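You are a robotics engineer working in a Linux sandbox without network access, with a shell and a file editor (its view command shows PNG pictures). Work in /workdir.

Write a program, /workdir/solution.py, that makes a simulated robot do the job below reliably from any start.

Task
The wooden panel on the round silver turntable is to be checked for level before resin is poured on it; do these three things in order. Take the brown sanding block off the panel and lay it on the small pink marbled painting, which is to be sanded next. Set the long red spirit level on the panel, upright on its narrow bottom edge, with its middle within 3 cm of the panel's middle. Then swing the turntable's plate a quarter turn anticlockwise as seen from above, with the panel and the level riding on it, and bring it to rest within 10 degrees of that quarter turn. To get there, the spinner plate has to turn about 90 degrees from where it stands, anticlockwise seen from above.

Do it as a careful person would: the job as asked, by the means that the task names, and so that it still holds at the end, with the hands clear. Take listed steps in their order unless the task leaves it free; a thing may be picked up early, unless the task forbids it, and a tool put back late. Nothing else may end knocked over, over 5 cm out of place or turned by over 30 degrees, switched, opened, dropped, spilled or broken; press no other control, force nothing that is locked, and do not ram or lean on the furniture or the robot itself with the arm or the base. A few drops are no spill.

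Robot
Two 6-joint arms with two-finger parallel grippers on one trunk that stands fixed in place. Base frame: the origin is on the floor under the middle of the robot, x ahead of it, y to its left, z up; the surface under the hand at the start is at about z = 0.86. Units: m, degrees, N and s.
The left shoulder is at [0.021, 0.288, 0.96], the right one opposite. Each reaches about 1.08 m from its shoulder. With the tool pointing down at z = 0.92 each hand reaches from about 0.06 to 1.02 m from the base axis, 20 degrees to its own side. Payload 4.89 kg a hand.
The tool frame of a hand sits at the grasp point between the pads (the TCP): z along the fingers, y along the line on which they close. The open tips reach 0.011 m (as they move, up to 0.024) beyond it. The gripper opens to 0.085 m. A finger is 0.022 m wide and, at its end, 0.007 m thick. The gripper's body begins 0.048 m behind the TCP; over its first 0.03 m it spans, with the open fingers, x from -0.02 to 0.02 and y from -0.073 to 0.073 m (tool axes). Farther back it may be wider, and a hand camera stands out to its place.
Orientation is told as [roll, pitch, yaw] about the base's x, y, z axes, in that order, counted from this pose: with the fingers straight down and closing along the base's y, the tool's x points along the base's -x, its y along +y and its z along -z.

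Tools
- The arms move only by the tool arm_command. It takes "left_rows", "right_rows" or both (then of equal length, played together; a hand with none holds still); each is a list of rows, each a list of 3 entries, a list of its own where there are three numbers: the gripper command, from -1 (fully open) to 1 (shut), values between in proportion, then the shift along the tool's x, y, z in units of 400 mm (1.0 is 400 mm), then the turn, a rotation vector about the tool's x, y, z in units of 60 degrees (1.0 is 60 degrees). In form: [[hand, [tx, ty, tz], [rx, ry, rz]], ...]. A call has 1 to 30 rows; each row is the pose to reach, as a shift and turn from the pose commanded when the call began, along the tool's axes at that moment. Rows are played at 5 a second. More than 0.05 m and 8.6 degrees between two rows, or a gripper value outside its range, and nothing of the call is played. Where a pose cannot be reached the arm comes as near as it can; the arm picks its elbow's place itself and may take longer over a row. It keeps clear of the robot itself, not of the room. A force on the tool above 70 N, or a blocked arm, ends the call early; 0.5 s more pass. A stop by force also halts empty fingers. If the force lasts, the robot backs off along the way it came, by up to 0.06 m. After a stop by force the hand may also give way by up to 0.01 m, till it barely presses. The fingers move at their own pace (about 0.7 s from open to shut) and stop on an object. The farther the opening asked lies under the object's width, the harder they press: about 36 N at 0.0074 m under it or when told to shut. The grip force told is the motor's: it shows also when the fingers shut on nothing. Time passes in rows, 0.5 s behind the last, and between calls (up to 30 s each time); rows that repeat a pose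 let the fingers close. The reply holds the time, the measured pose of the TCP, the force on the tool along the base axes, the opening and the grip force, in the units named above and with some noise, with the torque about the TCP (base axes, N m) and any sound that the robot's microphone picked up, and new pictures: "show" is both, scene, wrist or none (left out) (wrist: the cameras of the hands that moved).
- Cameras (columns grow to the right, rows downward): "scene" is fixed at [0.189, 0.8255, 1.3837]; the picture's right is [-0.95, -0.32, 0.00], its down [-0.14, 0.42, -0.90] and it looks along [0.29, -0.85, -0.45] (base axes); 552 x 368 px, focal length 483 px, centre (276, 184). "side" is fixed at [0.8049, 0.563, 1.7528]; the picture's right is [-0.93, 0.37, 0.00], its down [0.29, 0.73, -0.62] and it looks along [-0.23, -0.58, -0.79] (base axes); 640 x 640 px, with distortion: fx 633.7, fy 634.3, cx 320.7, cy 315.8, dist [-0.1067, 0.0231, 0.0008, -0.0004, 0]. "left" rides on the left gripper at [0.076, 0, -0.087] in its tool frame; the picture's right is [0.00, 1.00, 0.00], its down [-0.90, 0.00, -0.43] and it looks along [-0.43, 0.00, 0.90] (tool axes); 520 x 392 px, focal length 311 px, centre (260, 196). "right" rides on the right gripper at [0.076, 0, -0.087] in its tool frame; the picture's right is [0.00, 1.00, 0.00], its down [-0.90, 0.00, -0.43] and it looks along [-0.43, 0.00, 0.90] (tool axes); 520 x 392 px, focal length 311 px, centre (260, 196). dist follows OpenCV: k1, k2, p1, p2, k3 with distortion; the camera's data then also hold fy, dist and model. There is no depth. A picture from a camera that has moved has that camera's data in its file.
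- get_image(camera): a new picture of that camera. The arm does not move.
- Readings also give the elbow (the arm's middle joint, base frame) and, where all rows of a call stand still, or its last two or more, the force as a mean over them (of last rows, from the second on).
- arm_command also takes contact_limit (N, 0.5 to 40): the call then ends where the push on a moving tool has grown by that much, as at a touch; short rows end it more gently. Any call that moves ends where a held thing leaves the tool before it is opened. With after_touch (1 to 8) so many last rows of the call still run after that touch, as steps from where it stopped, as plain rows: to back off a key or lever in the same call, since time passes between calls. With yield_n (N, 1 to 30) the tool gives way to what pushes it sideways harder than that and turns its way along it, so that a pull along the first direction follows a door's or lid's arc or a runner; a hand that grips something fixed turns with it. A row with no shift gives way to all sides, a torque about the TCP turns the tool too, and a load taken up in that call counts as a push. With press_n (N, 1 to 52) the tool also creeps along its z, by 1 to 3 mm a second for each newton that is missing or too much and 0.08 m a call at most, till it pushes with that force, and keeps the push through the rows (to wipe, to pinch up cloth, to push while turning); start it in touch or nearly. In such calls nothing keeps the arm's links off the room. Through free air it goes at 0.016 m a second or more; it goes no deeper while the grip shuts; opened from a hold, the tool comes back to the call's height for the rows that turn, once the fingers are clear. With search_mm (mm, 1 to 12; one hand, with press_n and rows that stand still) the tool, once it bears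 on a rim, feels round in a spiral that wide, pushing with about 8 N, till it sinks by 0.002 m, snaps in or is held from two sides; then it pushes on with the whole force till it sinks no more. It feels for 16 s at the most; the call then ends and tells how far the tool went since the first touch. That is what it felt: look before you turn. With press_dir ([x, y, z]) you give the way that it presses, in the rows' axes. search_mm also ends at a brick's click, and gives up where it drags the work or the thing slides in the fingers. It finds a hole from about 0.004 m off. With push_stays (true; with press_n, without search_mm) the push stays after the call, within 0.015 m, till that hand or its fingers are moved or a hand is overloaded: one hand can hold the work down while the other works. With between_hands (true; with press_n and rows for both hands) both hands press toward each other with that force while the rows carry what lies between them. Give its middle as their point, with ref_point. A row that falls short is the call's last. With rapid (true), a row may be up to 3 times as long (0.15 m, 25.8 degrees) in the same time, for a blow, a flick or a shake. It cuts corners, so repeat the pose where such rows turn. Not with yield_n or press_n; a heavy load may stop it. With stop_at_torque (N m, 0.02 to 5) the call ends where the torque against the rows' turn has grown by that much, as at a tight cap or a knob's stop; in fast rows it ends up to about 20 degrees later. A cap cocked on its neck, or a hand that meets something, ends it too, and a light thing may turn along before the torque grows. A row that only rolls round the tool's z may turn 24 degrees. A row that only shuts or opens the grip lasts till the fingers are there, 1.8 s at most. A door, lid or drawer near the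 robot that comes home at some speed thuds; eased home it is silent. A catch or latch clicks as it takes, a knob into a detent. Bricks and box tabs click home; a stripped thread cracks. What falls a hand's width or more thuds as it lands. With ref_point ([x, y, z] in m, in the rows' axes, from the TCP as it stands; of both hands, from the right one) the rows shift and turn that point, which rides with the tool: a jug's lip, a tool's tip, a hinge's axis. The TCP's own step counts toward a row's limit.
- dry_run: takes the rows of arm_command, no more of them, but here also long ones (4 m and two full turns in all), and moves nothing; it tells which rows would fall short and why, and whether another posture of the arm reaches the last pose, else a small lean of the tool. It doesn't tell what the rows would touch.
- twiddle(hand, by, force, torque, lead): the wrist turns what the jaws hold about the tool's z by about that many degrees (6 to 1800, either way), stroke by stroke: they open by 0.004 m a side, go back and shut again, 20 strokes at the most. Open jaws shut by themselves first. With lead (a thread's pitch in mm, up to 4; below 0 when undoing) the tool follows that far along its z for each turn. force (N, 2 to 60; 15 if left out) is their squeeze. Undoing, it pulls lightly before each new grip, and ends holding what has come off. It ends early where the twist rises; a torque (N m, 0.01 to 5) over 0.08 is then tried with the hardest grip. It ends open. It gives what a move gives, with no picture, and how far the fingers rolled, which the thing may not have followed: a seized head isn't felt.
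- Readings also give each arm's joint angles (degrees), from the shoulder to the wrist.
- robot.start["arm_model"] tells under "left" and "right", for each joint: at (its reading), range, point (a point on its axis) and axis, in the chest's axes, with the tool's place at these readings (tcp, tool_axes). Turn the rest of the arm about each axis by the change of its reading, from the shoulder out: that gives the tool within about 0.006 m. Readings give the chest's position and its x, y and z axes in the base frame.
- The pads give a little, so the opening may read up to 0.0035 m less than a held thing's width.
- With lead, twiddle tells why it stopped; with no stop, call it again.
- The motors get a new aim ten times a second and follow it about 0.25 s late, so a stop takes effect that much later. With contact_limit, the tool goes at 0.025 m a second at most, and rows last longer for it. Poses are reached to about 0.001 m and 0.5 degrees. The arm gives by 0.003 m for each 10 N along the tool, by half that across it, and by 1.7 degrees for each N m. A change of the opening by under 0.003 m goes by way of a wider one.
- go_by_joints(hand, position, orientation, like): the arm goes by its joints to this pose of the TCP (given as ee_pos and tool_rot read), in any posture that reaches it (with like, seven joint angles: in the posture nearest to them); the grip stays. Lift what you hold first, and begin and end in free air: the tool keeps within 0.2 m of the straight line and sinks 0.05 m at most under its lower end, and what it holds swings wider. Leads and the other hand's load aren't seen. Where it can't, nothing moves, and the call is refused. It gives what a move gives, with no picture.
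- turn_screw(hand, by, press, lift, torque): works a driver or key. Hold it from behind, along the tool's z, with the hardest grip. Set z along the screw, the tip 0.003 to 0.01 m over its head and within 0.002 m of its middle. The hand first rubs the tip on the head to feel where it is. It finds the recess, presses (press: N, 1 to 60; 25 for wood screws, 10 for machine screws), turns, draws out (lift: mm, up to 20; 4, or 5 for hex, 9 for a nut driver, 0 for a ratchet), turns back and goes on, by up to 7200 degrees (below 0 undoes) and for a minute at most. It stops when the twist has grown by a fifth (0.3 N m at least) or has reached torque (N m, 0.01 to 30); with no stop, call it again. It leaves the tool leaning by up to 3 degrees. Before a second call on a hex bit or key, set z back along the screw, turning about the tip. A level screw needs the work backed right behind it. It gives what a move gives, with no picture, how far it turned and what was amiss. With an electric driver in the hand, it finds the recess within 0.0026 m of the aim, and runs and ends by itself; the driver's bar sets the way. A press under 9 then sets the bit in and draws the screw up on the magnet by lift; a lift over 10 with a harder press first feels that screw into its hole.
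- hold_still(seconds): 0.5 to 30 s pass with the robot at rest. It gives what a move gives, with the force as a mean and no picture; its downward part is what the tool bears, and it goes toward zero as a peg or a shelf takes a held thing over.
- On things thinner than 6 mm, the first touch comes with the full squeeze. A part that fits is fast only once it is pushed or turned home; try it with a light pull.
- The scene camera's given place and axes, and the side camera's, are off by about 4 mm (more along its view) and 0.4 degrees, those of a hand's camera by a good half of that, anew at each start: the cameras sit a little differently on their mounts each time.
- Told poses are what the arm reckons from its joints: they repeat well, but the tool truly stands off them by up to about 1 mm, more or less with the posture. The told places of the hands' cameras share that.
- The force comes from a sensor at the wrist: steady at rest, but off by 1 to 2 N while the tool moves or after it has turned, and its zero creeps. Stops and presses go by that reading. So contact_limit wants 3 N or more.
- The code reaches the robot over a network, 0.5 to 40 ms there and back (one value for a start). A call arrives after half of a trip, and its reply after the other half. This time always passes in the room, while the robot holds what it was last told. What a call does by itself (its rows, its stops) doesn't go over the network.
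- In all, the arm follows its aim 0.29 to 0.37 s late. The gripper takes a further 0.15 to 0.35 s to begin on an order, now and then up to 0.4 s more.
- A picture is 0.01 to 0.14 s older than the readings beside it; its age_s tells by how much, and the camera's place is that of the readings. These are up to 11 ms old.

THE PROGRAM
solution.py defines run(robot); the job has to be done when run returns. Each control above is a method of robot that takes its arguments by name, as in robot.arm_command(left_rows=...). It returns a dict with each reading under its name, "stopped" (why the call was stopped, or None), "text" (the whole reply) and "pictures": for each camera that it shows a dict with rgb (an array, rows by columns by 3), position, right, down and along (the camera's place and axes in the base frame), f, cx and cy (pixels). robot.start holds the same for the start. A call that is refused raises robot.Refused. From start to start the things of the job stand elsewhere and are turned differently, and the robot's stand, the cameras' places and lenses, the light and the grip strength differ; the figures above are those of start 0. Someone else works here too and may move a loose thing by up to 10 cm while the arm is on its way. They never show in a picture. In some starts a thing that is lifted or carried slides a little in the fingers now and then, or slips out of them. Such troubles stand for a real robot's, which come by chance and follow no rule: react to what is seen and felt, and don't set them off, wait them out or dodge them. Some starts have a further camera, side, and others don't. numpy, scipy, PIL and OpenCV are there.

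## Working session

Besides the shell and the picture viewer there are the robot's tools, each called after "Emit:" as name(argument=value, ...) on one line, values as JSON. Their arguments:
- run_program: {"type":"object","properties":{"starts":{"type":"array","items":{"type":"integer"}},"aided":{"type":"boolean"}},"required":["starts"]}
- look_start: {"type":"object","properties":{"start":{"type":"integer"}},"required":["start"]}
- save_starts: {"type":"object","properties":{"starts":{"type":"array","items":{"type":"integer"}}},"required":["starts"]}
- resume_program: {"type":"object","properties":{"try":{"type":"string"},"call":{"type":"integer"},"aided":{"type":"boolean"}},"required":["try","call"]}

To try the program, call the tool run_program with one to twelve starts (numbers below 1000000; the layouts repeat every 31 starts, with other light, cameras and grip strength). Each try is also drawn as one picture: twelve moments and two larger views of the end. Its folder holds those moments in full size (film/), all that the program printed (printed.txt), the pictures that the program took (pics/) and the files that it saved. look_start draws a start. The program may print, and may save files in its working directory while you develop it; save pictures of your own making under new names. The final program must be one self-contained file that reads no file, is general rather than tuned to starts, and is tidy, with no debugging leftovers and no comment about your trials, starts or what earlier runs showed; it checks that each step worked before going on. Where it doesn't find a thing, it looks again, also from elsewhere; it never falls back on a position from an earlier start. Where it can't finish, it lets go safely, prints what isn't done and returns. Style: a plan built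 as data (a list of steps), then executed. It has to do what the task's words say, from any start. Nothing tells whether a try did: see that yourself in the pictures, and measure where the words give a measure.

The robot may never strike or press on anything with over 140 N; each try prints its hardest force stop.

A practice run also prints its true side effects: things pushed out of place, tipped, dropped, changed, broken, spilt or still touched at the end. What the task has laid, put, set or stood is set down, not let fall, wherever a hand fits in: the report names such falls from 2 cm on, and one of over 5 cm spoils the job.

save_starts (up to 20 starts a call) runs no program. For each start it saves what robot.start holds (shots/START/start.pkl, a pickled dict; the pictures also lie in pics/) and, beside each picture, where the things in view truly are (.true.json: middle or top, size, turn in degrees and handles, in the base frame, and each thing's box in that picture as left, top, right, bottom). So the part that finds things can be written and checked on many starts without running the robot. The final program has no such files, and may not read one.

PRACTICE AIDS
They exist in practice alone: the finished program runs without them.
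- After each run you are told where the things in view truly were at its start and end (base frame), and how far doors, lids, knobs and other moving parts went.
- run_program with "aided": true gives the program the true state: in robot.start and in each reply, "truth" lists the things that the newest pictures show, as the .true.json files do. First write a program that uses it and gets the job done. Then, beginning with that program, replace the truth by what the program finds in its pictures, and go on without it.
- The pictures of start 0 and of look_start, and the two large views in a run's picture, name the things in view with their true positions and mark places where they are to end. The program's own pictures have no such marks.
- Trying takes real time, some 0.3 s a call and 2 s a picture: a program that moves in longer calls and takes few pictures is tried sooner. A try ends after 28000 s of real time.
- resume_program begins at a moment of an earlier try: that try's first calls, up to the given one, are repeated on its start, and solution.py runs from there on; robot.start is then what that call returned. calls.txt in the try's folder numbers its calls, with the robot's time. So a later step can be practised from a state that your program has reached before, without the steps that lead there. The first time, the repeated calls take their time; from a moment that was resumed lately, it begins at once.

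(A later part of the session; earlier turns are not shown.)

View /workdir/dev/m_scene.png

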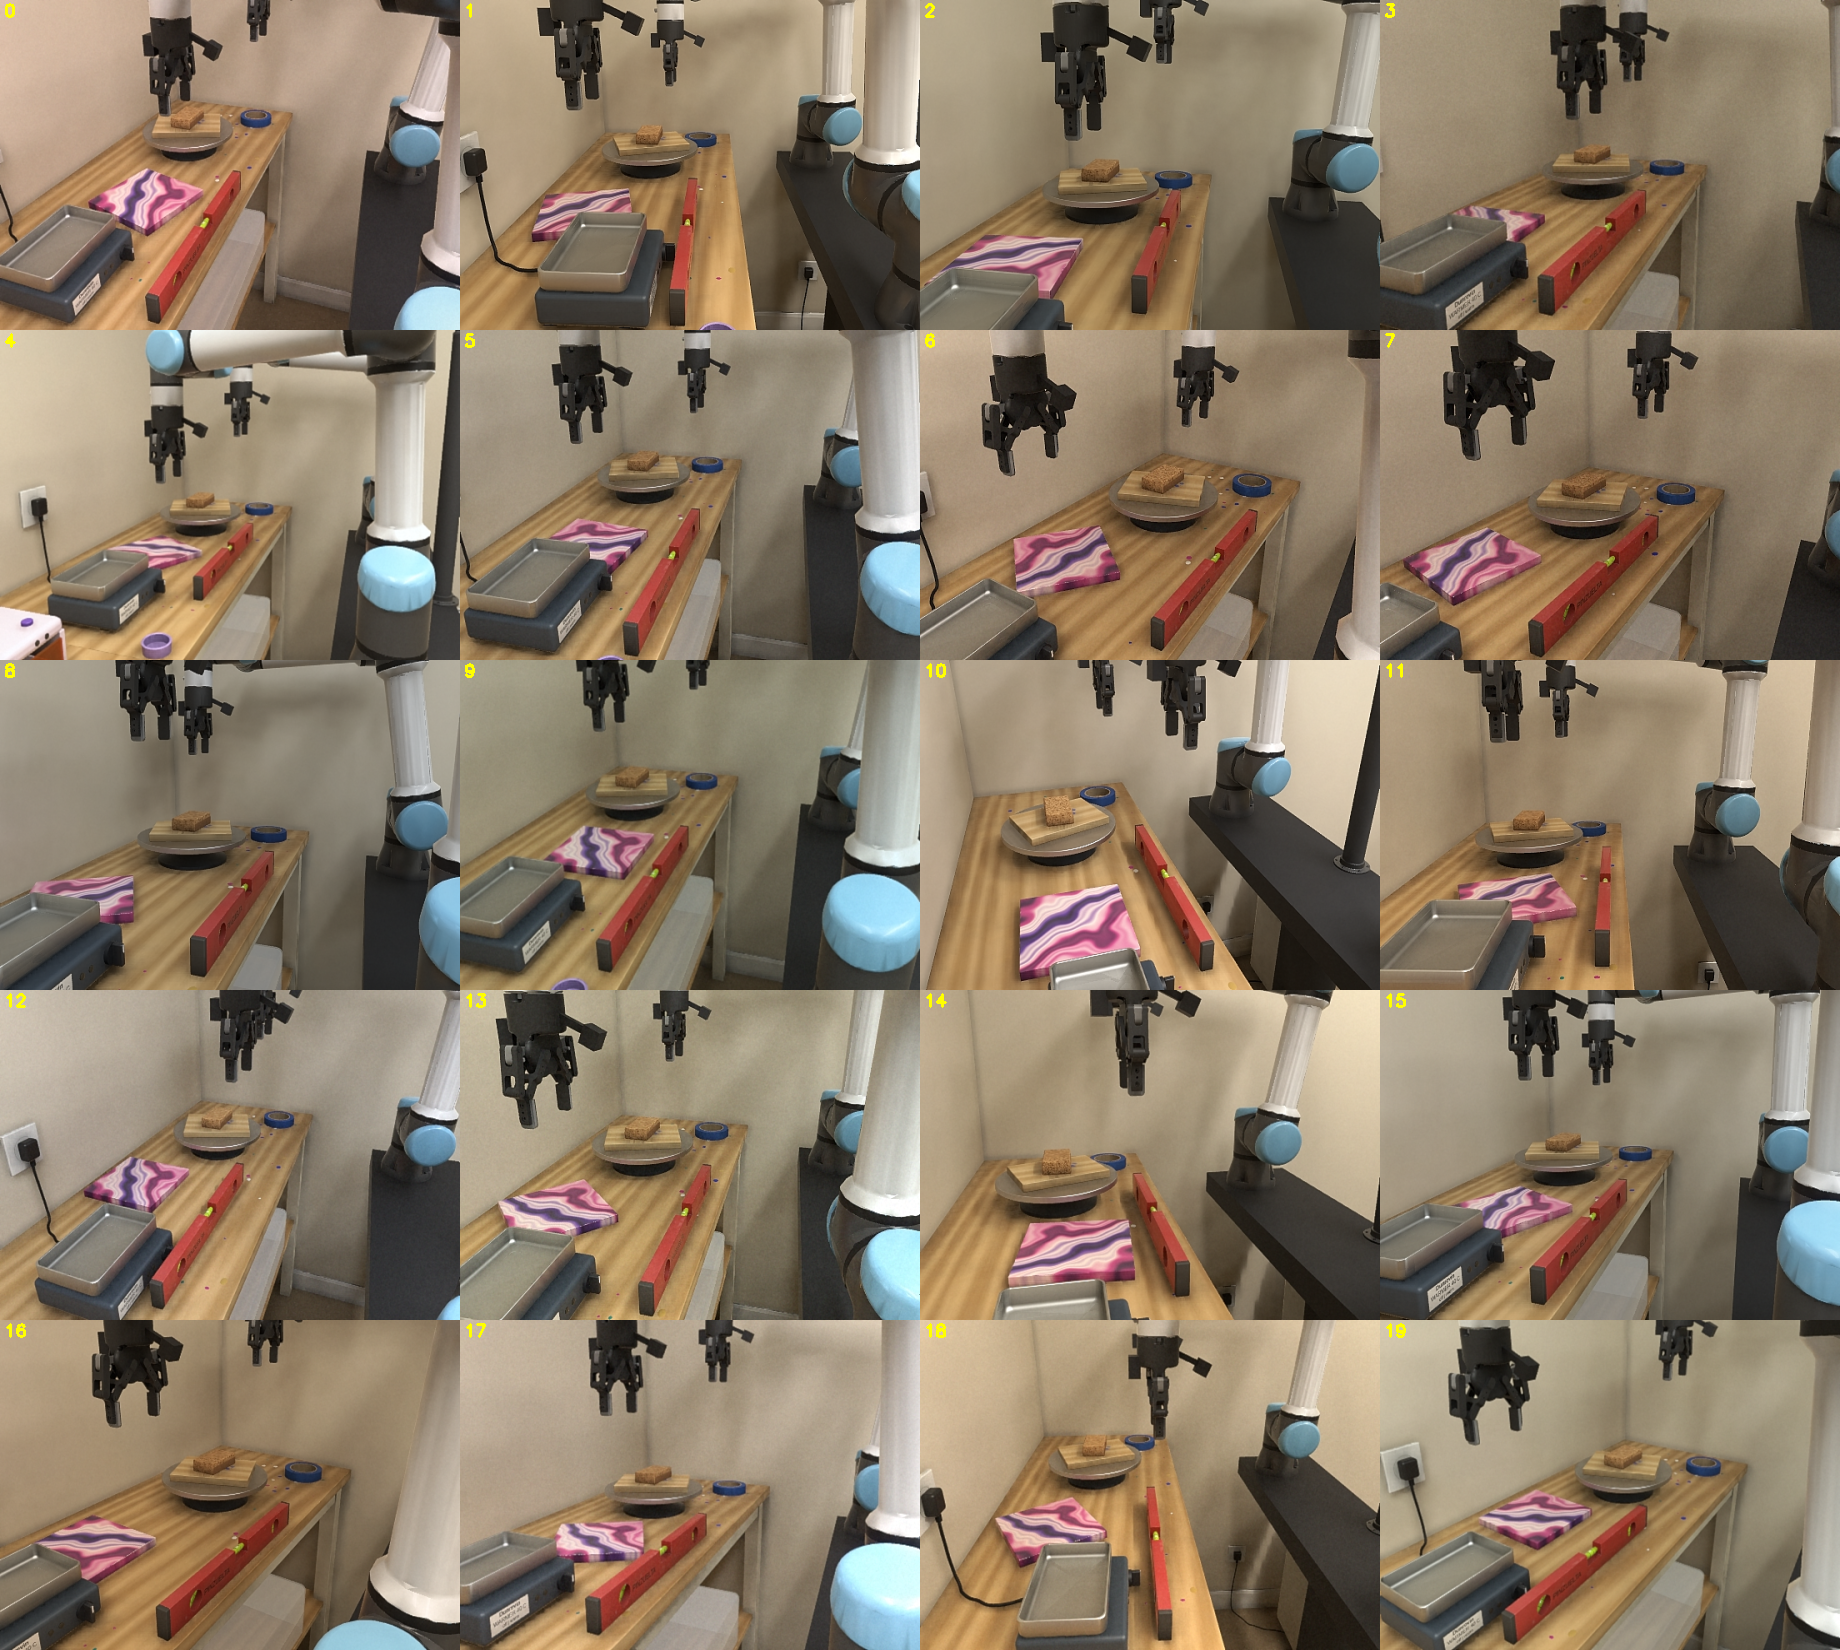

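View /workdir/dev/m_right.png

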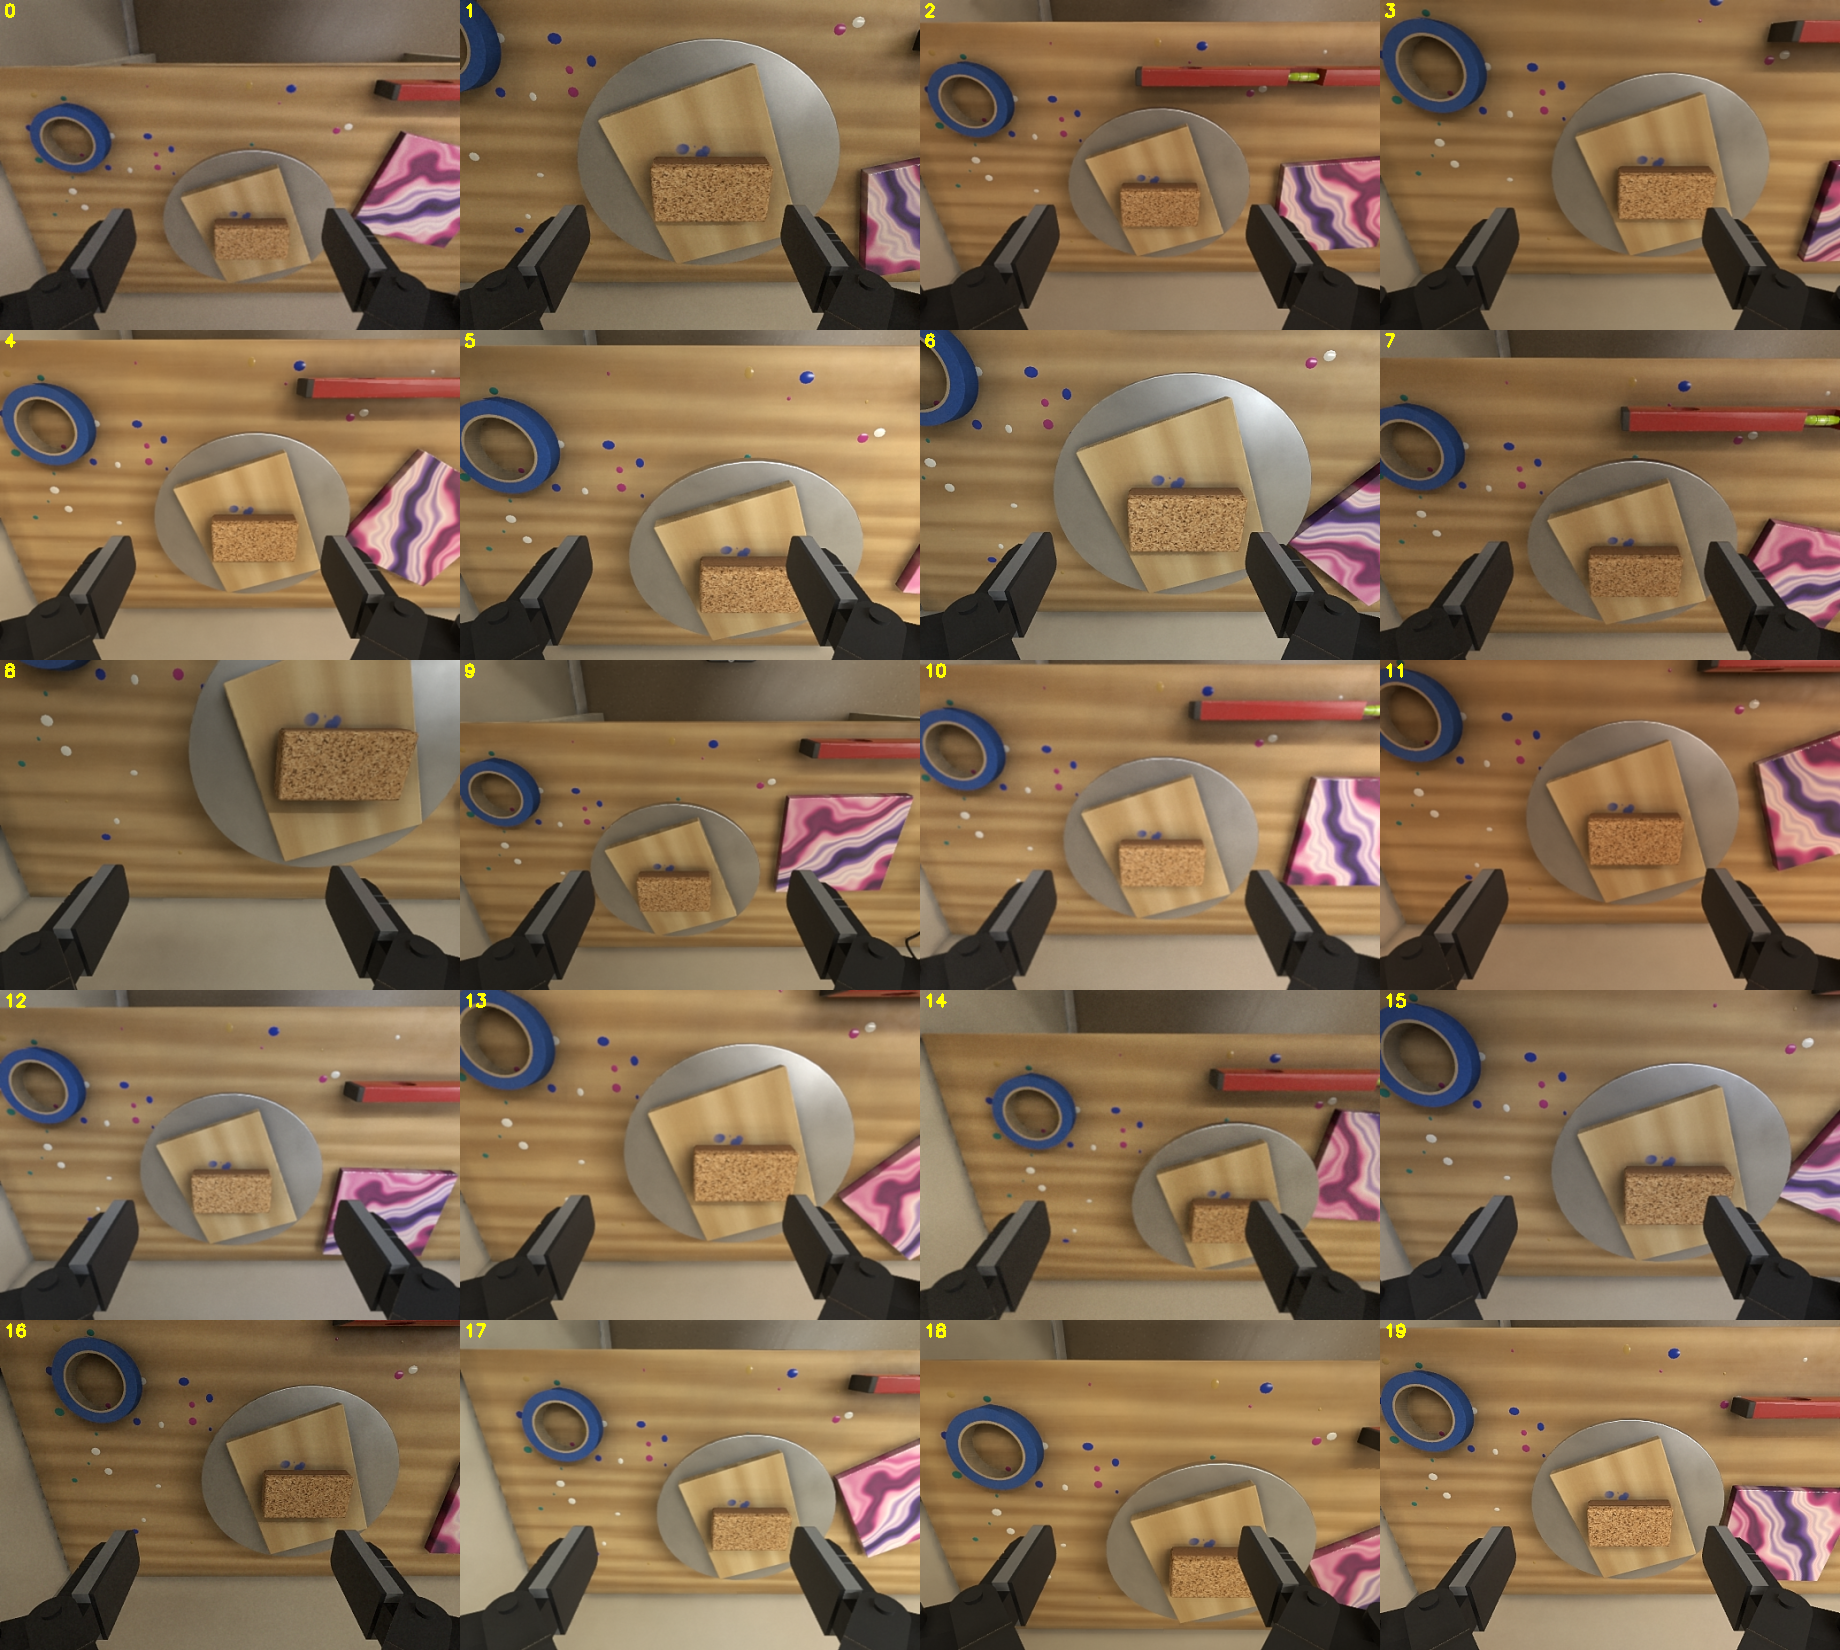

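```bash
cd /workdir; python3 -c "
import cv2,numpy as np
a=cv2.imread('shots/14/pics/000_scene.png')[150:300,20:260]
b=cv2.imread('shots/2/pics/000_scene.png')[150:300,120:360]
c=cv2.imread('shots/0/pics/000_side.png')[185:335,100:340]
d=cv2.imread('shots/7/pics/000_scene.png')[200:350,150:390]
f=lambda x:cv2.resize(x,None,fx=3.2,fy=3.2,interpolation=cv2.INTER_CUBIC)
cv2.imwrite('dev/z.png',np.vstack([np.hstack([f(a),f(b)]),np.hstack([f(c),f(d)])]))"
```

```text
(no output)
```

View /workdir/dev/z.png

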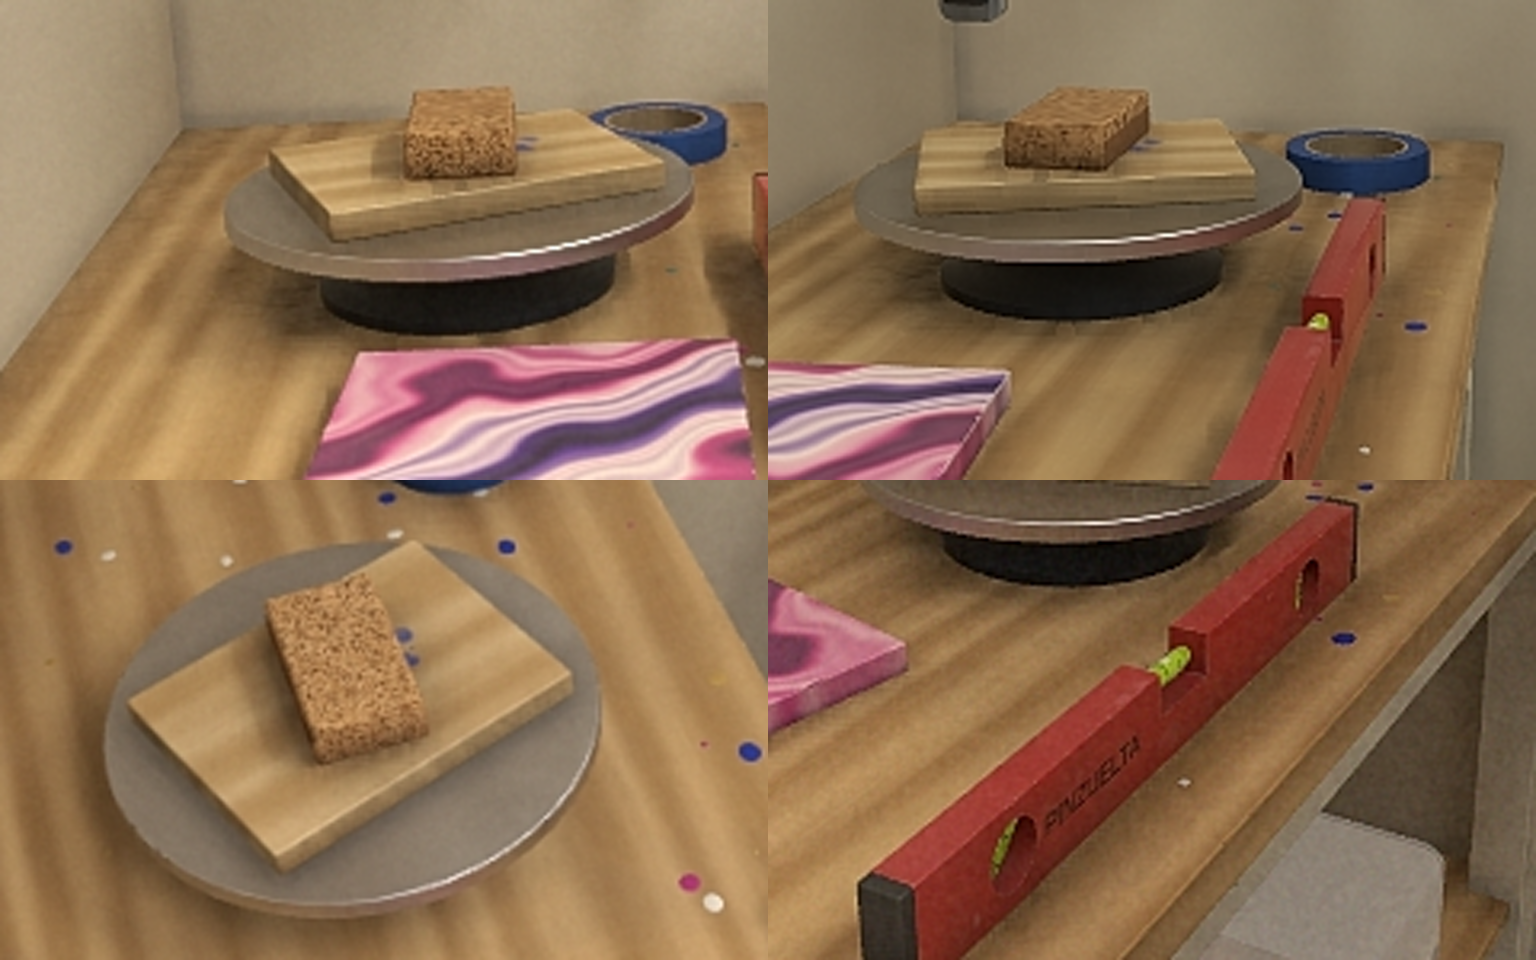

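```bash
cd /workdir; cat > solution.py <<'E'
import numpy as np, pickle
from scipy.spatial.transform import Rotation as Rot
DOWN=np.diag([-1.,1,-1])
def Rz(a): return Rot.from_euler('z',a,degrees=True).as_matrix()
def tool(yaw,lean=0): return Rz(yaw)@Rot.from_euler('y',-lean,degrees=True).as_matrix()@DOWN
def wrap(a,p): return (a+p/2)%p-p/2
def g(w): return float(np.clip(1-2*w/0.085,-1,1))
N=['sanding block','small painting','spirit level','wood panel','spinner plate']
class B:
    def __init__(s,robot):
        s.r=robot; s.last=robot.start; s.T={}; s.grip={'left':-1.,'right':-1.}; s.log=[]; s.n=0; s.note(robot.start,'start')
    def note(s,r,tag):
        if 'right_ee_pos' in r: s.last=r
        ch=[]
        for t in r.get('truth',[]) if isinstance(r.get('truth',[]),list) else r['truth']['things']:
            k=(t['centre'],t.get('yaw'),t.get('tilt'),t.get('now'))
            o=s.T.get(t['name'])
            if t['name'] in N and (o is None or k!=(o['centre'],o.get('yaw'),o.get('tilt'),o.get('now'))): ch.append((t['name'].split()[1],)+k)
            s.T[t['name']]=t
        print(s.n,tag,r.get('clock'),r.get('right_ee_pos'),r.get('right_tool_rot'),'F',r.get('right_contact_force'),'M',r.get('right_moment'),r.get('right_width'),r.get('right_finger_force'),r['stopped'],ch,[ (k,r[k]) for k in r if k not in s.r.start])
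        s.n+=1
        if r['pictures']: s.log.append((tag,r))
    def pose(s,h='right'):
        return np.array(s.last[h+'_ee_pos']),Rot.from_euler('xyz',s.last[h+'_tool_rot'],degrees=True).as_matrix()@DOWN
    def play(s,poses,tag,h='right',**k):
        for i in range(0,len(poses),30):
            p0,R0=s.pose(h)
            rows=[[s.grip[h],(R0.T@(p-p0)/.4).tolist(),(Rot.from_matrix(R0.T@R).as_rotvec(degrees=True)/60).tolist()] for p,R in poses[i:i+30]]
            r=s.r.arm_command(**{h+'_rows':rows},**k); s.note(r,tag)
            if r['stopped']: break
        return r
    def move(s,p,R,tag,h='right',v=.2,w=35,**k):
        p0,R0=s.pose(h); p=np.array(p,float)
        rv=Rot.from_matrix(R@R0.T).as_rotvec()
        ease='contact_limit' not in k
        n=int(np.ceil(max(np.linalg.norm(p-p0)/v,np.degrees(np.linalg.norm(rv))/w)*5*(1.5 if ease else 1)+.01))
        u=np.arange(1,n+1)/n
        if ease: u=u*u*(3-2*u)
        return s.play([(p0+a*(p-p0),Rot.from_rotvec(a*rv).as_matrix()@R0) for a in u],tag,h,**k)
    def fingers(s,w,tag,**k):
        s.grip['right']=g(w); return s.play([s.pose()]*2,tag,**k)
def run(robot):
    b=B(robot); T=b.T; c=lambda n:np.array(T[n]['centre']); Z=np.array([0,0,1.])
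    S=dict(show='both')
    b.move([.36,.52,1.35],tool(0),'park','left')
    b.move([.56,-.2,1.22],tool(0,-5),'survey1',**S)
    b.move([.54,.12,1.24],tool(0,-10),'survey2',**S)
    R=tool(wrap(T['sanding block']['yaw']-45,180)+45,15)
    b.move(c('sanding block')+.15*Z,R,'block high',**S)
    b.move(c('sanding block')+.06*Z,R,'block hover',**S)
    b.move(c('sanding block')+.06*Z,R,'block hover2')
    b.move(c('sanding block')+.009*Z,R,'block down',v=.025,contact_limit=8,**S)
    b.fingers(0,'block grip',**S)
    b.move(b.pose()[0]+.025*Z,R,'block lift',**S)
    R=tool(45,15)
    p=c('small painting'); p[2]=b.pose()[0][2]
    b.move(p,R,'block over',v=.15,**S)
    p=c('small painting'); p[2]=.878+.024+.02
    b.move(p,R,'block low',**S)
    r=b.move(p-.03*Z,R,'block set',v=.01,contact_limit=4,**S); print(r['text'])
    b.fingers(.085,'block open',**S)
    b.move(b.pose()[0]+.12*Z,R,'block away',**S)
    R=tool(wrap(T['spirit level']['yaw']-45,180)+45)
    b.move(c('spirit level')+.28*Z,tool(0,-10),'level high',**S)
    b.grip['right']=g(.05)
    b.move(c('spirit level')+.08*Z,R,'level hover',**S)
    b.move(c('spirit level')+.08*Z,R,'level hover2')
    b.move(c('spirit level')+.006*Z,R,'level down',v=.025,contact_limit=8,**S)
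    b.fingers(0,'level grip',**S)
    b.move(b.pose()[0]+.1*Z,R,'level lift',v=.1,**S)
    R=tool(20)
    p=c('wood panel'); p[2]=b.pose()[0][2]
    b.move(p,R,'level over',v=.12,w=25,**S)
    b.move(p-.03*Z,R,'level set',v=.01,contact_limit=4,**S)
    r=robot.hold_still(seconds=.5); b.note(r,'hold'); print(r['text'])
    b.fingers(.06,'level open',**S)
    b.move(b.pose()[0]+.1*Z,R,'level away',**S)
    b.move(b.pose()[0]+.1*Z,tool(20,-10),'level check',**S)
    a=wrap(T['wood panel']['yaw'],180)-90; C=c('spinner plate')
    at=lambda d,z:(np.r_[(C+Rz(a+d)@[.11,0,0])[:2],z],tool(a+90+d))
    b.grip['right']=1.
    b.move(*at(0,1.08),'turn high',**S)
    b.move(*at(0,.965),'turn hover',**S)
    b.move(*at(0,.935),'turn touch',v=.01,contact_limit=4,**S)
    z=b.pose()[0][2]
    u=np.arange(1,28)/27; u=u*u*(3-2*u)
    r=b.play([at(90*d,z) for d in list(u)+[1,1,1]],'turn',press_n=6,**S); print(r['text'])
    p,R=b.pose()
    b.move(p+.02*Z,R,'turn off',v=.03,**S)
    b.move(p+.2*Z,R,'turn away',**S)
    b.move(C+[-.03,0,.27],tool(20,-10),'end',**S)
    r=robot.get_image(camera='left'); b.note(r,'img'); print(r['text'], list(r))
    r=robot.dry_run(right_rows=[[-1,[-.3,0,0],[0,0,0]],[-1,[-1.5,0,0],[0,0,0]]]); print(r)
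    pickle.dump(b.log,open('log.pkl','wb'))
E
```

```text
(no output)
```

Emit:
run_program(starts=[0], aided=true)

```text
start 0: the program ran to its end; ended at 85 s after 35 calls; force stops 0; side effects: none; picture: runs/002_start0/film.png
truly, at the start (base frame, m): sanding block middle [0.7, -0.24, 0.957], turned -90.0 degrees; small painting middle [0.673, 0.072, 0.869], turned -15.0 degrees; spirit level middle [0.479, 0.169, 0.886], turned -90.0 degrees; wood panel middle [0.7, -0.24, 0.933], turned -160.0 degrees; spinner plate middle [0.7, -0.24, 0.918], turned to 0.0 degrees (shut 0.0, open 360.0); bottle warmer dial middle [0.591, 0.288, 0.891], turned to 0.0 degrees (shut 0.0, open 90.0); bottle warmer middle [0.68, 0.35, 0.902], turned -90.0 degrees; paint spinner middle [0.7, -0.24, 0.885], turned -160.0 degrees; masking tape middle [0.56, -0.52, 0.872], turned -90.0 degrees; bottle warmer plug middle [0.938, 0.26, 1.03], turned -90.0 degrees; charm mould middle [0.505, 0.47, 0.869], turned -90.0 degrees; bottle warmer cord middle [0.876, 0.28, 0.894]
truly, at the end (base frame, m): sanding block middle [0.672, 0.073, 0.893], turned -135.0 degrees; small painting middle [0.673, 0.072, 0.869], turned -15.0 degrees; spirit level middle [0.699, -0.24, 0.968], turned -70.0 degrees; wood panel middle [0.7, -0.24, 0.933], turned -70.0 degrees; spinner plate middle [0.7, -0.24, 0.918], turned to 90.5 degrees (shut 0.0, open 360.0); paint spinner middle [0.7, -0.24, 0.885], turned -160.0 degrees; masking tape middle [0.56, -0.52, 0.872], turned -90.0 degrees
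truly, parts that move: spinner plate turns from 0 (shut) to 360 (open) degrees: 0 at the start, 0 to 90.5 on the way, 90.5 at the end; bottle warmer dial turns from 0 (shut) to 90 (open) degrees: 0 at the start, 0 to 0 on the way, 0 at the end
right_finger_force: 26.4
right_joint angles: [6.5, 41.1, 0.0, 62.3, 103.8, 90.4, -103.6]
right_elbow: [0.3372, -0.3809, 1.2801]
right joints allow a turn about the tool's z of: [270.0, -70.0]
chest position: [0.0, 0.0001, 0.96]
chest axes: [[1.0, 0.0, 0.0001], [0.0, 1.0, 0.0], [-0.0001, 0.0, 1.0]]
31 turn off 78.5 [0.8031, -0.2019, 0.9667] [-0.3, 0.5, 110.1] F [0.3, 1.4, 2.2] M [-0.16, 0.1, -0.2] 0.0 23.3 None [('plate', [0.7, -0.24, 0.918], None, None, 90.5)] [("right joints allow a turn about the tool's z of", [270.0, -70.0])]
32 turn away 80.6 [0.8031, -0.2027, 1.1486] [0.0, 0.2, 110.1] F [0.6, 1.9, 2.3] M [-0.24, 0.16, -0.2] 0.0 23.3 None [] [("right joints allow a turn about the tool's z of", [270.0, -70.0])]
33 end 85.2 [0.6701, -0.2399, 1.1881] [0.1, 9.8, 20.3] F [0.6, 0.4, -0.1] M [-0.08, 0.08, 0.01] 0.0 23.9 None [] [("right joints allow a turn about the tool's z of", [190.0, -160.0])]
34 img None None None F None M None None None None [] [('taken', '')]
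taken ['stopped', 'text', 'taken', 'truth', 'pictures']
{'stopped': None, 'text': 'right hand would fall short: row 1, 2 (row 1: joint 3 at its end (1 is at the shoulder); short by 0.011 m and 0.0 degrees; no clear posture reaches the last pose from here)', 'right hand would fall short': 'row 1, 2 (row 1: joint 3 at its end (1 is at the shoulder); short by 0.011 m and 0.0 degrees; no clear posture reaches the last pose from here)', 'truth': [{'name': 'sanding block', 'centre': [0.672, 0.073, 0.893], 'size': [0.11, 0.062, 0.03], 'yaw': -135.0, 'tilt': 0, 'foot_top_z': [0.878, 0.908]}, {'name': 'small painting', 'centre': [0.673, 0.072, 0.869], 'size': [0.2, 0.2, 0.018], 'yaw': -15.0, 'tilt': 0, 'foot_top_z': [0.86, 0.878]}, {'name': 'spirit level', 'centre': [0.699, -0.24, 0.968], 'size': [0.45, 0.022, 0.052], 'yaw': -70.0, 'tilt': 0, 'foot_top_z': [0.942, 0.994]}, {'name': 'wood panel', 'centre': [0.7, -0.24, 0.933], 'size': [0.2, 0.15, 0.018], 'yaw': -70.0, 'tilt': 0, 'foot_top_z': [0.924, 0.942]}, {'name': 'spinner plate', 'centre': [0.7, -0.24, 0.918], 'handles': [[0.576, -0.286, 0.918]], 'moves': 'turns', 'axis': [0.0, 0.0, 1.0], 'pivot': [0.7, -0.24, 0.86], 'now': 90.5, 'shut_open': [0.0, 360.0]}, {'name': 'paint spinner', 'centre': [0.7, -0.24, 0.885], 'size': [0.18, 0.18, 0.05], 'yaw': -160.0, 'tilt': 0, 'foot_top_z': [0.86, 0.91]}, {'name': 'masking tape', 'centre': [0.56, -0.52, 0.872], 'size': [0.112, 0.112, 0.025], 'yaw': -90.0, 'tilt': 0, 'foot_top_z': [0.86, 0.885]}], 'pictures': {}}
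```

```bash
cd /workdir; ls runs/002_start0 runs/002_start0/pics | head -30; grep -E '^[0-9]+ ' runs/002_start0/printed.txt | sed 's/\[("right joints.*//' | cut -c1-260; grep -vE '^[0-9]+ ' runs/002_start0/printed.txt | head -8
```

```text
runs/002_start0:
calls.txt
film
film.png
log.pkl
pics
printed.txt
solution.py

runs/002_start0/pics:
000_left.json
000_left.png
000_right.json
000_right.png
000_scene.json
000_scene.png
000_side.json
000_side.png
002_right.json
002_right.png
002_scene.json
002_scene.png
003_right.json
003_right.png
003_scene.json
003_scene.png
004_right.json
004_right.png
004_scene.json
004_scene.png
0 start 0.0 [0.4895, -0.2728, 1.194] [0.0, -0.1, -0.2] F [0.0, 0.0, 0.0] M [0.0, 0.0, 0.0] 0.085 0.0 None [('block', [0.7, -0.24, 0.957], -90.0, 0, None), ('painting', [0.673, 0.072, 0.869], -15.0, 0, None), ('level', [0.479, 0.169, 0.886], -90.0, 0, None), ('
1 park 4.3 [0.4895, -0.2728, 1.194] [0.0, -0.1, -0.2] F [-0.6, -0.4, 0.8] M [0.03, -0.09, -0.01] 0.085 0.1 None [] [("left joints allow a turn about the tool's z of", [130.0, -210.0])]
2 survey1 5.7 [0.5593, -0.1994, 1.2201] [0.1, 5.0, -0.2] F [-1.0, -0.5, -0.1] M [0.06, -0.17, -0.02] 0.085 0.0 None [] 
3 survey2 8.7 [0.5395, 0.0986, 1.2372] [0.0, 9.3, 0.3] F [0.1, -0.9, 0.7] M [0.11, -0.01, -0.04] 0.085 0.0 None [] [('right hand out of reach, approached as far as the arm can', 'row 12 (row 12: joint 3 at its end (1 is at the shoulder); short by 0.016 m and 0
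4 block high 13.4 [0.6992, -0.2402, 1.1064] [0.2, -15.2, 89.9] F [-1.1, 0.8, 2.8] M [-0.13, -0.02, -0.27] 0.085 0.2 None [] 
5 block hover 14.9 [0.6997, -0.24, 1.0166] [-0.2, -14.9, 90.1] F [-1.2, 1.4, 3.3] M [-0.22, -0.05, -0.24] 0.085 0.1 None [] 
6 block hover2 15.7 [0.6996, -0.24, 1.0167] [-0.3, -14.9, 90.1] F [-0.8, 1.2, 3.5] M [-0.2, 0.01, -0.23] 0.085 0.0 None [] 
7 block down 18.5 [0.7003, -0.2402, 0.9665] [0.5, -15.2, 89.9] F [0.0, 0.2, 0.2] M [-0.04, 0.01, -0.01] 0.085 0.1 None [] 
8 block grip 20.6 [0.7003, -0.2403, 0.9667] [0.5, -15.2, 89.9] F [-0.2, 0.5, -0.2] M [-0.07, -0.03, -0.02] 0.062 35.7 None [] [('left_mean force', [-0.23, 0.16, 0.06]), ('right_mean force', [-0.2, 0.45, -0.13]), ("right joints allow a turn about the tool's z o
9 block lift 21.4 [0.7002, -0.2402, 0.991] [-0.1, -14.9, 90.1] F [-0.4, -0.3, -2.0] M [0.11, -0.05, -0.04] 0.062 35.7 None [('block', [0.7, -0.24, 0.981], -90.0, 1, None)] 
10 block over 25.3 [0.6743, 0.072, 0.9917] [-0.1, -14.8, 44.9] F [-0.1, -0.9, -1.8] M [0.13, -0.1, 0.11] 0.062 36.0 None [('block', [0.674, 0.072, 0.982], -135.0, 1, None)] 
11 block low 26.5 [0.6732, 0.0727, 0.922] [0.2, -15.3, 44.8] F [0.4, -0.6, -1.5] M [0.09, -0.03, 0.12] 0.062 35.3 None [('block', [0.673, 0.073, 0.912], -135.0, 0, None)] 
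12 block set 29.7 [0.6731, 0.0722, 0.9027] [0.2, -15.3, 44.8] F [0.1, 0.1, 1.0] M [0.0, 0.02, -0.01] 0.062 35.8 stopped in row 13 (right hand): the force on the tool changed by as much as was asked; the commanded pose now lies on the row's line, as far along a
13 block open 31.1 [0.6731, 0.0723, 0.9027] [-0.2, -15.1, 44.9] F [-0.2, 0.4, -0.2] M [-0.06, -0.02, -0.03] 0.0846 0.0 None [('block', [0.672, 0.073, 0.893], -135.0, 0, None)] [('left_mean force', [-0.11, 0.19, -0.04]), ('right_mean force', [-0.09, 0.22, -0.07
14 block away 32.8 [0.6733, 0.0723, 1.0225] [-0.1, -14.8, 45.3] F [0.2, 0.0, -0.6] M [-0.02, 0.03, -0.02] 0.0846 0.1 None [] 
15 level high 35.8 [0.4797, 0.1683, 1.1672] [0.4, 9.9, 0.1] F [0.8, -1.0, -1.7] M [0.03, 0.08, 0.07] 0.0846 0.0 None [] 
16 level hover 40.5 [0.4784, 0.1686, 0.9658] [0.3, 0.3, 90.1] F [0.3, -0.4, 0.7] M [0.0, 0.07, -0.1] 0.0499 0.1 None [] 
17 level hover2 41.3 [0.4781, 0.1686, 0.9656] [0.0, -0.3, 89.6] F [0.2, 0.3, 0.9] M [-0.09, 0.06, -0.1] 0.0499 0.1 None [] 
18 level down 45.0 [0.4797, 0.1689, 0.8926] [-0.2, 0.1, 90.1] F [1.1, 0.2, 0.0] M [-0.03, 0.14, 0.0] 0.0499 0.1 None [] 
19 level grip 46.6 [0.4797, 0.1689, 0.8926] [-0.2, 0.1, 90.0] F [0.8, 0.4, -0.1] M [-0.04, 0.15, -0.01] 0.0218 36.0 None [] [('left_mean force', [-0.12, 0.36, -0.33]), ('right_mean force', [0.93, 0.26, -0.13]), ("right joints allow a turn about the tool's z of
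20 level lift 48.9 [0.4798, 0.1691, 0.9923] [0.3, 0.3, 90.0] F [0.5, 0.2, -4.7] M [-0.03, 0.06, -0.02] 0.0218 36.2 None [('level', [0.479, 0.169, 0.986], -90.0, 0, None)] 
21 level over 55.5 [0.7012, -0.2391, 0.9913] [0.3, -0.1, 20.3] F [-0.5, -0.8, -6.9] M [0.09, -0.15, 0.14] 0.0218 36.2 None [('level', [0.701, -0.239, 0.985], -160.0, 0, None)] 
22 level set 58.2 [0.7009, -0.2398, 0.9748] [-0.2, 0.0, 19.8] F [0.1, -0.2, -3.7] M [0.0, 0.05, 0.01] 0.0218 35.6 stopped in row 11 (right hand): the force on the tool changed by as much as was asked; the commanded pose now lies on the row's line, as far along
23 hold 59.2 [0.701, -0.2397, 0.9748] [-0.2, 0.0, 19.8] F [-0.1, -0.6, -0.5] M [-0.04, 0.46, 0.01] 0.0218 35.8 None [('plate', [0.7, -0.24, 0.918], None, None, 0.1)] [('left_mean force', [-0.36, 0.19, -0.22]), ('right_mean force', [0.09, -0.3, -2.9])]
24 level open 60.9 [0.701, -0.2397, 0.9748] [-0.2, 0.0, 19.8] F [0.4, -0.4, 0.3] M [0.04, 0.07, 0.0] 0.0605 0.1 None [('level', [0.701, -0.239, 0.968], -160.0, 0, None)] [('left_mean force', [-0.28, 0.25, -0.2]), ('right_mean force', [0.46, -0.34, -0.32]), ("r
25 level away 62.3 [0.7001, -0.24, 1.0751] [0.3, -0.2, 20.4] F [0.9, -0.4, 0.0] M [0.05, 0.15, 0.0] 0.0605 0.0 None [] 
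26 level check 63.7 [0.6998, -0.2403, 1.175] [-0.1, 9.8, 19.8] F [0.6, 0.0, -0.2] M [-0.03, 0.09, 0.0] 0.0605 0.1 None [] 
27 turn high 65.6 [0.7374, -0.3433, 1.0805] [-0.1, 0.3, 19.8] F [1.0, 0.0, -0.2] M [-0.01, 0.18, 0.01] 0.0 23.5 None [] 
28 turn hover 67.2 [0.7379, -0.3434, 0.9645] [-0.1, 0.0, 20.3] F [0.6, -0.2, 0.5] M [0.03, 0.1, 0.02] 0.0 23.8 None [] 
29 turn touch 70.0 [0.738, -0.3433, 0.9482] [0.4, 0.0, 19.8] F [-0.5, -0.7, 1.5] M [0.15, -0.07, 0.01] 0.0 26.2 stopped in row 11 (right hand): the force on the tool changed by as much as was asked; the commanded pose now lies on the row's line, as far along a
30 turn 76.7 [0.8025, -0.2021, 0.9483] [-0.3, 0.5, 110.1] F [-0.3, 1.0, 5.4] M [-0.12, 0.09, -0.19] 0.0 26.4 None [('level', [0.699, -0.24, 0.968], -70.0, 0, None), ('panel', [0.7, -0.24, 0.933], -70.0, 0, None), ('plate', [0.7, -0.24, 0.918], None, None, 90.4
31 turn off 78.5 [0.8031, -0.2019, 0.9667] [-0.3, 0.5, 110.1] F [0.3, 1.4, 2.2] M [-0.16, 0.1, -0.2] 0.0 23.3 None [('plate', [0.7, -0.24, 0.918], None, None, 90.5)] 
32 turn away 80.6 [0.8031, -0.2027, 1.1486] [0.0, 0.2, 110.1] F [0.6, 1.9, 2.3] M [-0.24, 0.16, -0.2] 0.0 23.3 None [] 
33 end 85.2 [0.6701, -0.2399, 1.1881] [0.1, 9.8, 20.3] F [0.6, 0.4, -0.1] M [-0.08, 0.08, 0.01] 0.0 23.9 None [] 
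34 img None None None F None M None None None None [] [('taken', '')]
clock: 29.7
left_ee_pos: [0.3598, 0.52, 1.35]
left_tool_rot: [0.0, 0.0, 0.0]
left_contact_force: [-0.3, 0.4, -0.1]
left_moment: [-0.05, -0.04, 0.0]
left_width: 0.085
left_finger_force: 0.0
left_joint angles: [-43.5, -18.2, 0.0, 72.6, 54.4, 90.0, -43.5]
```

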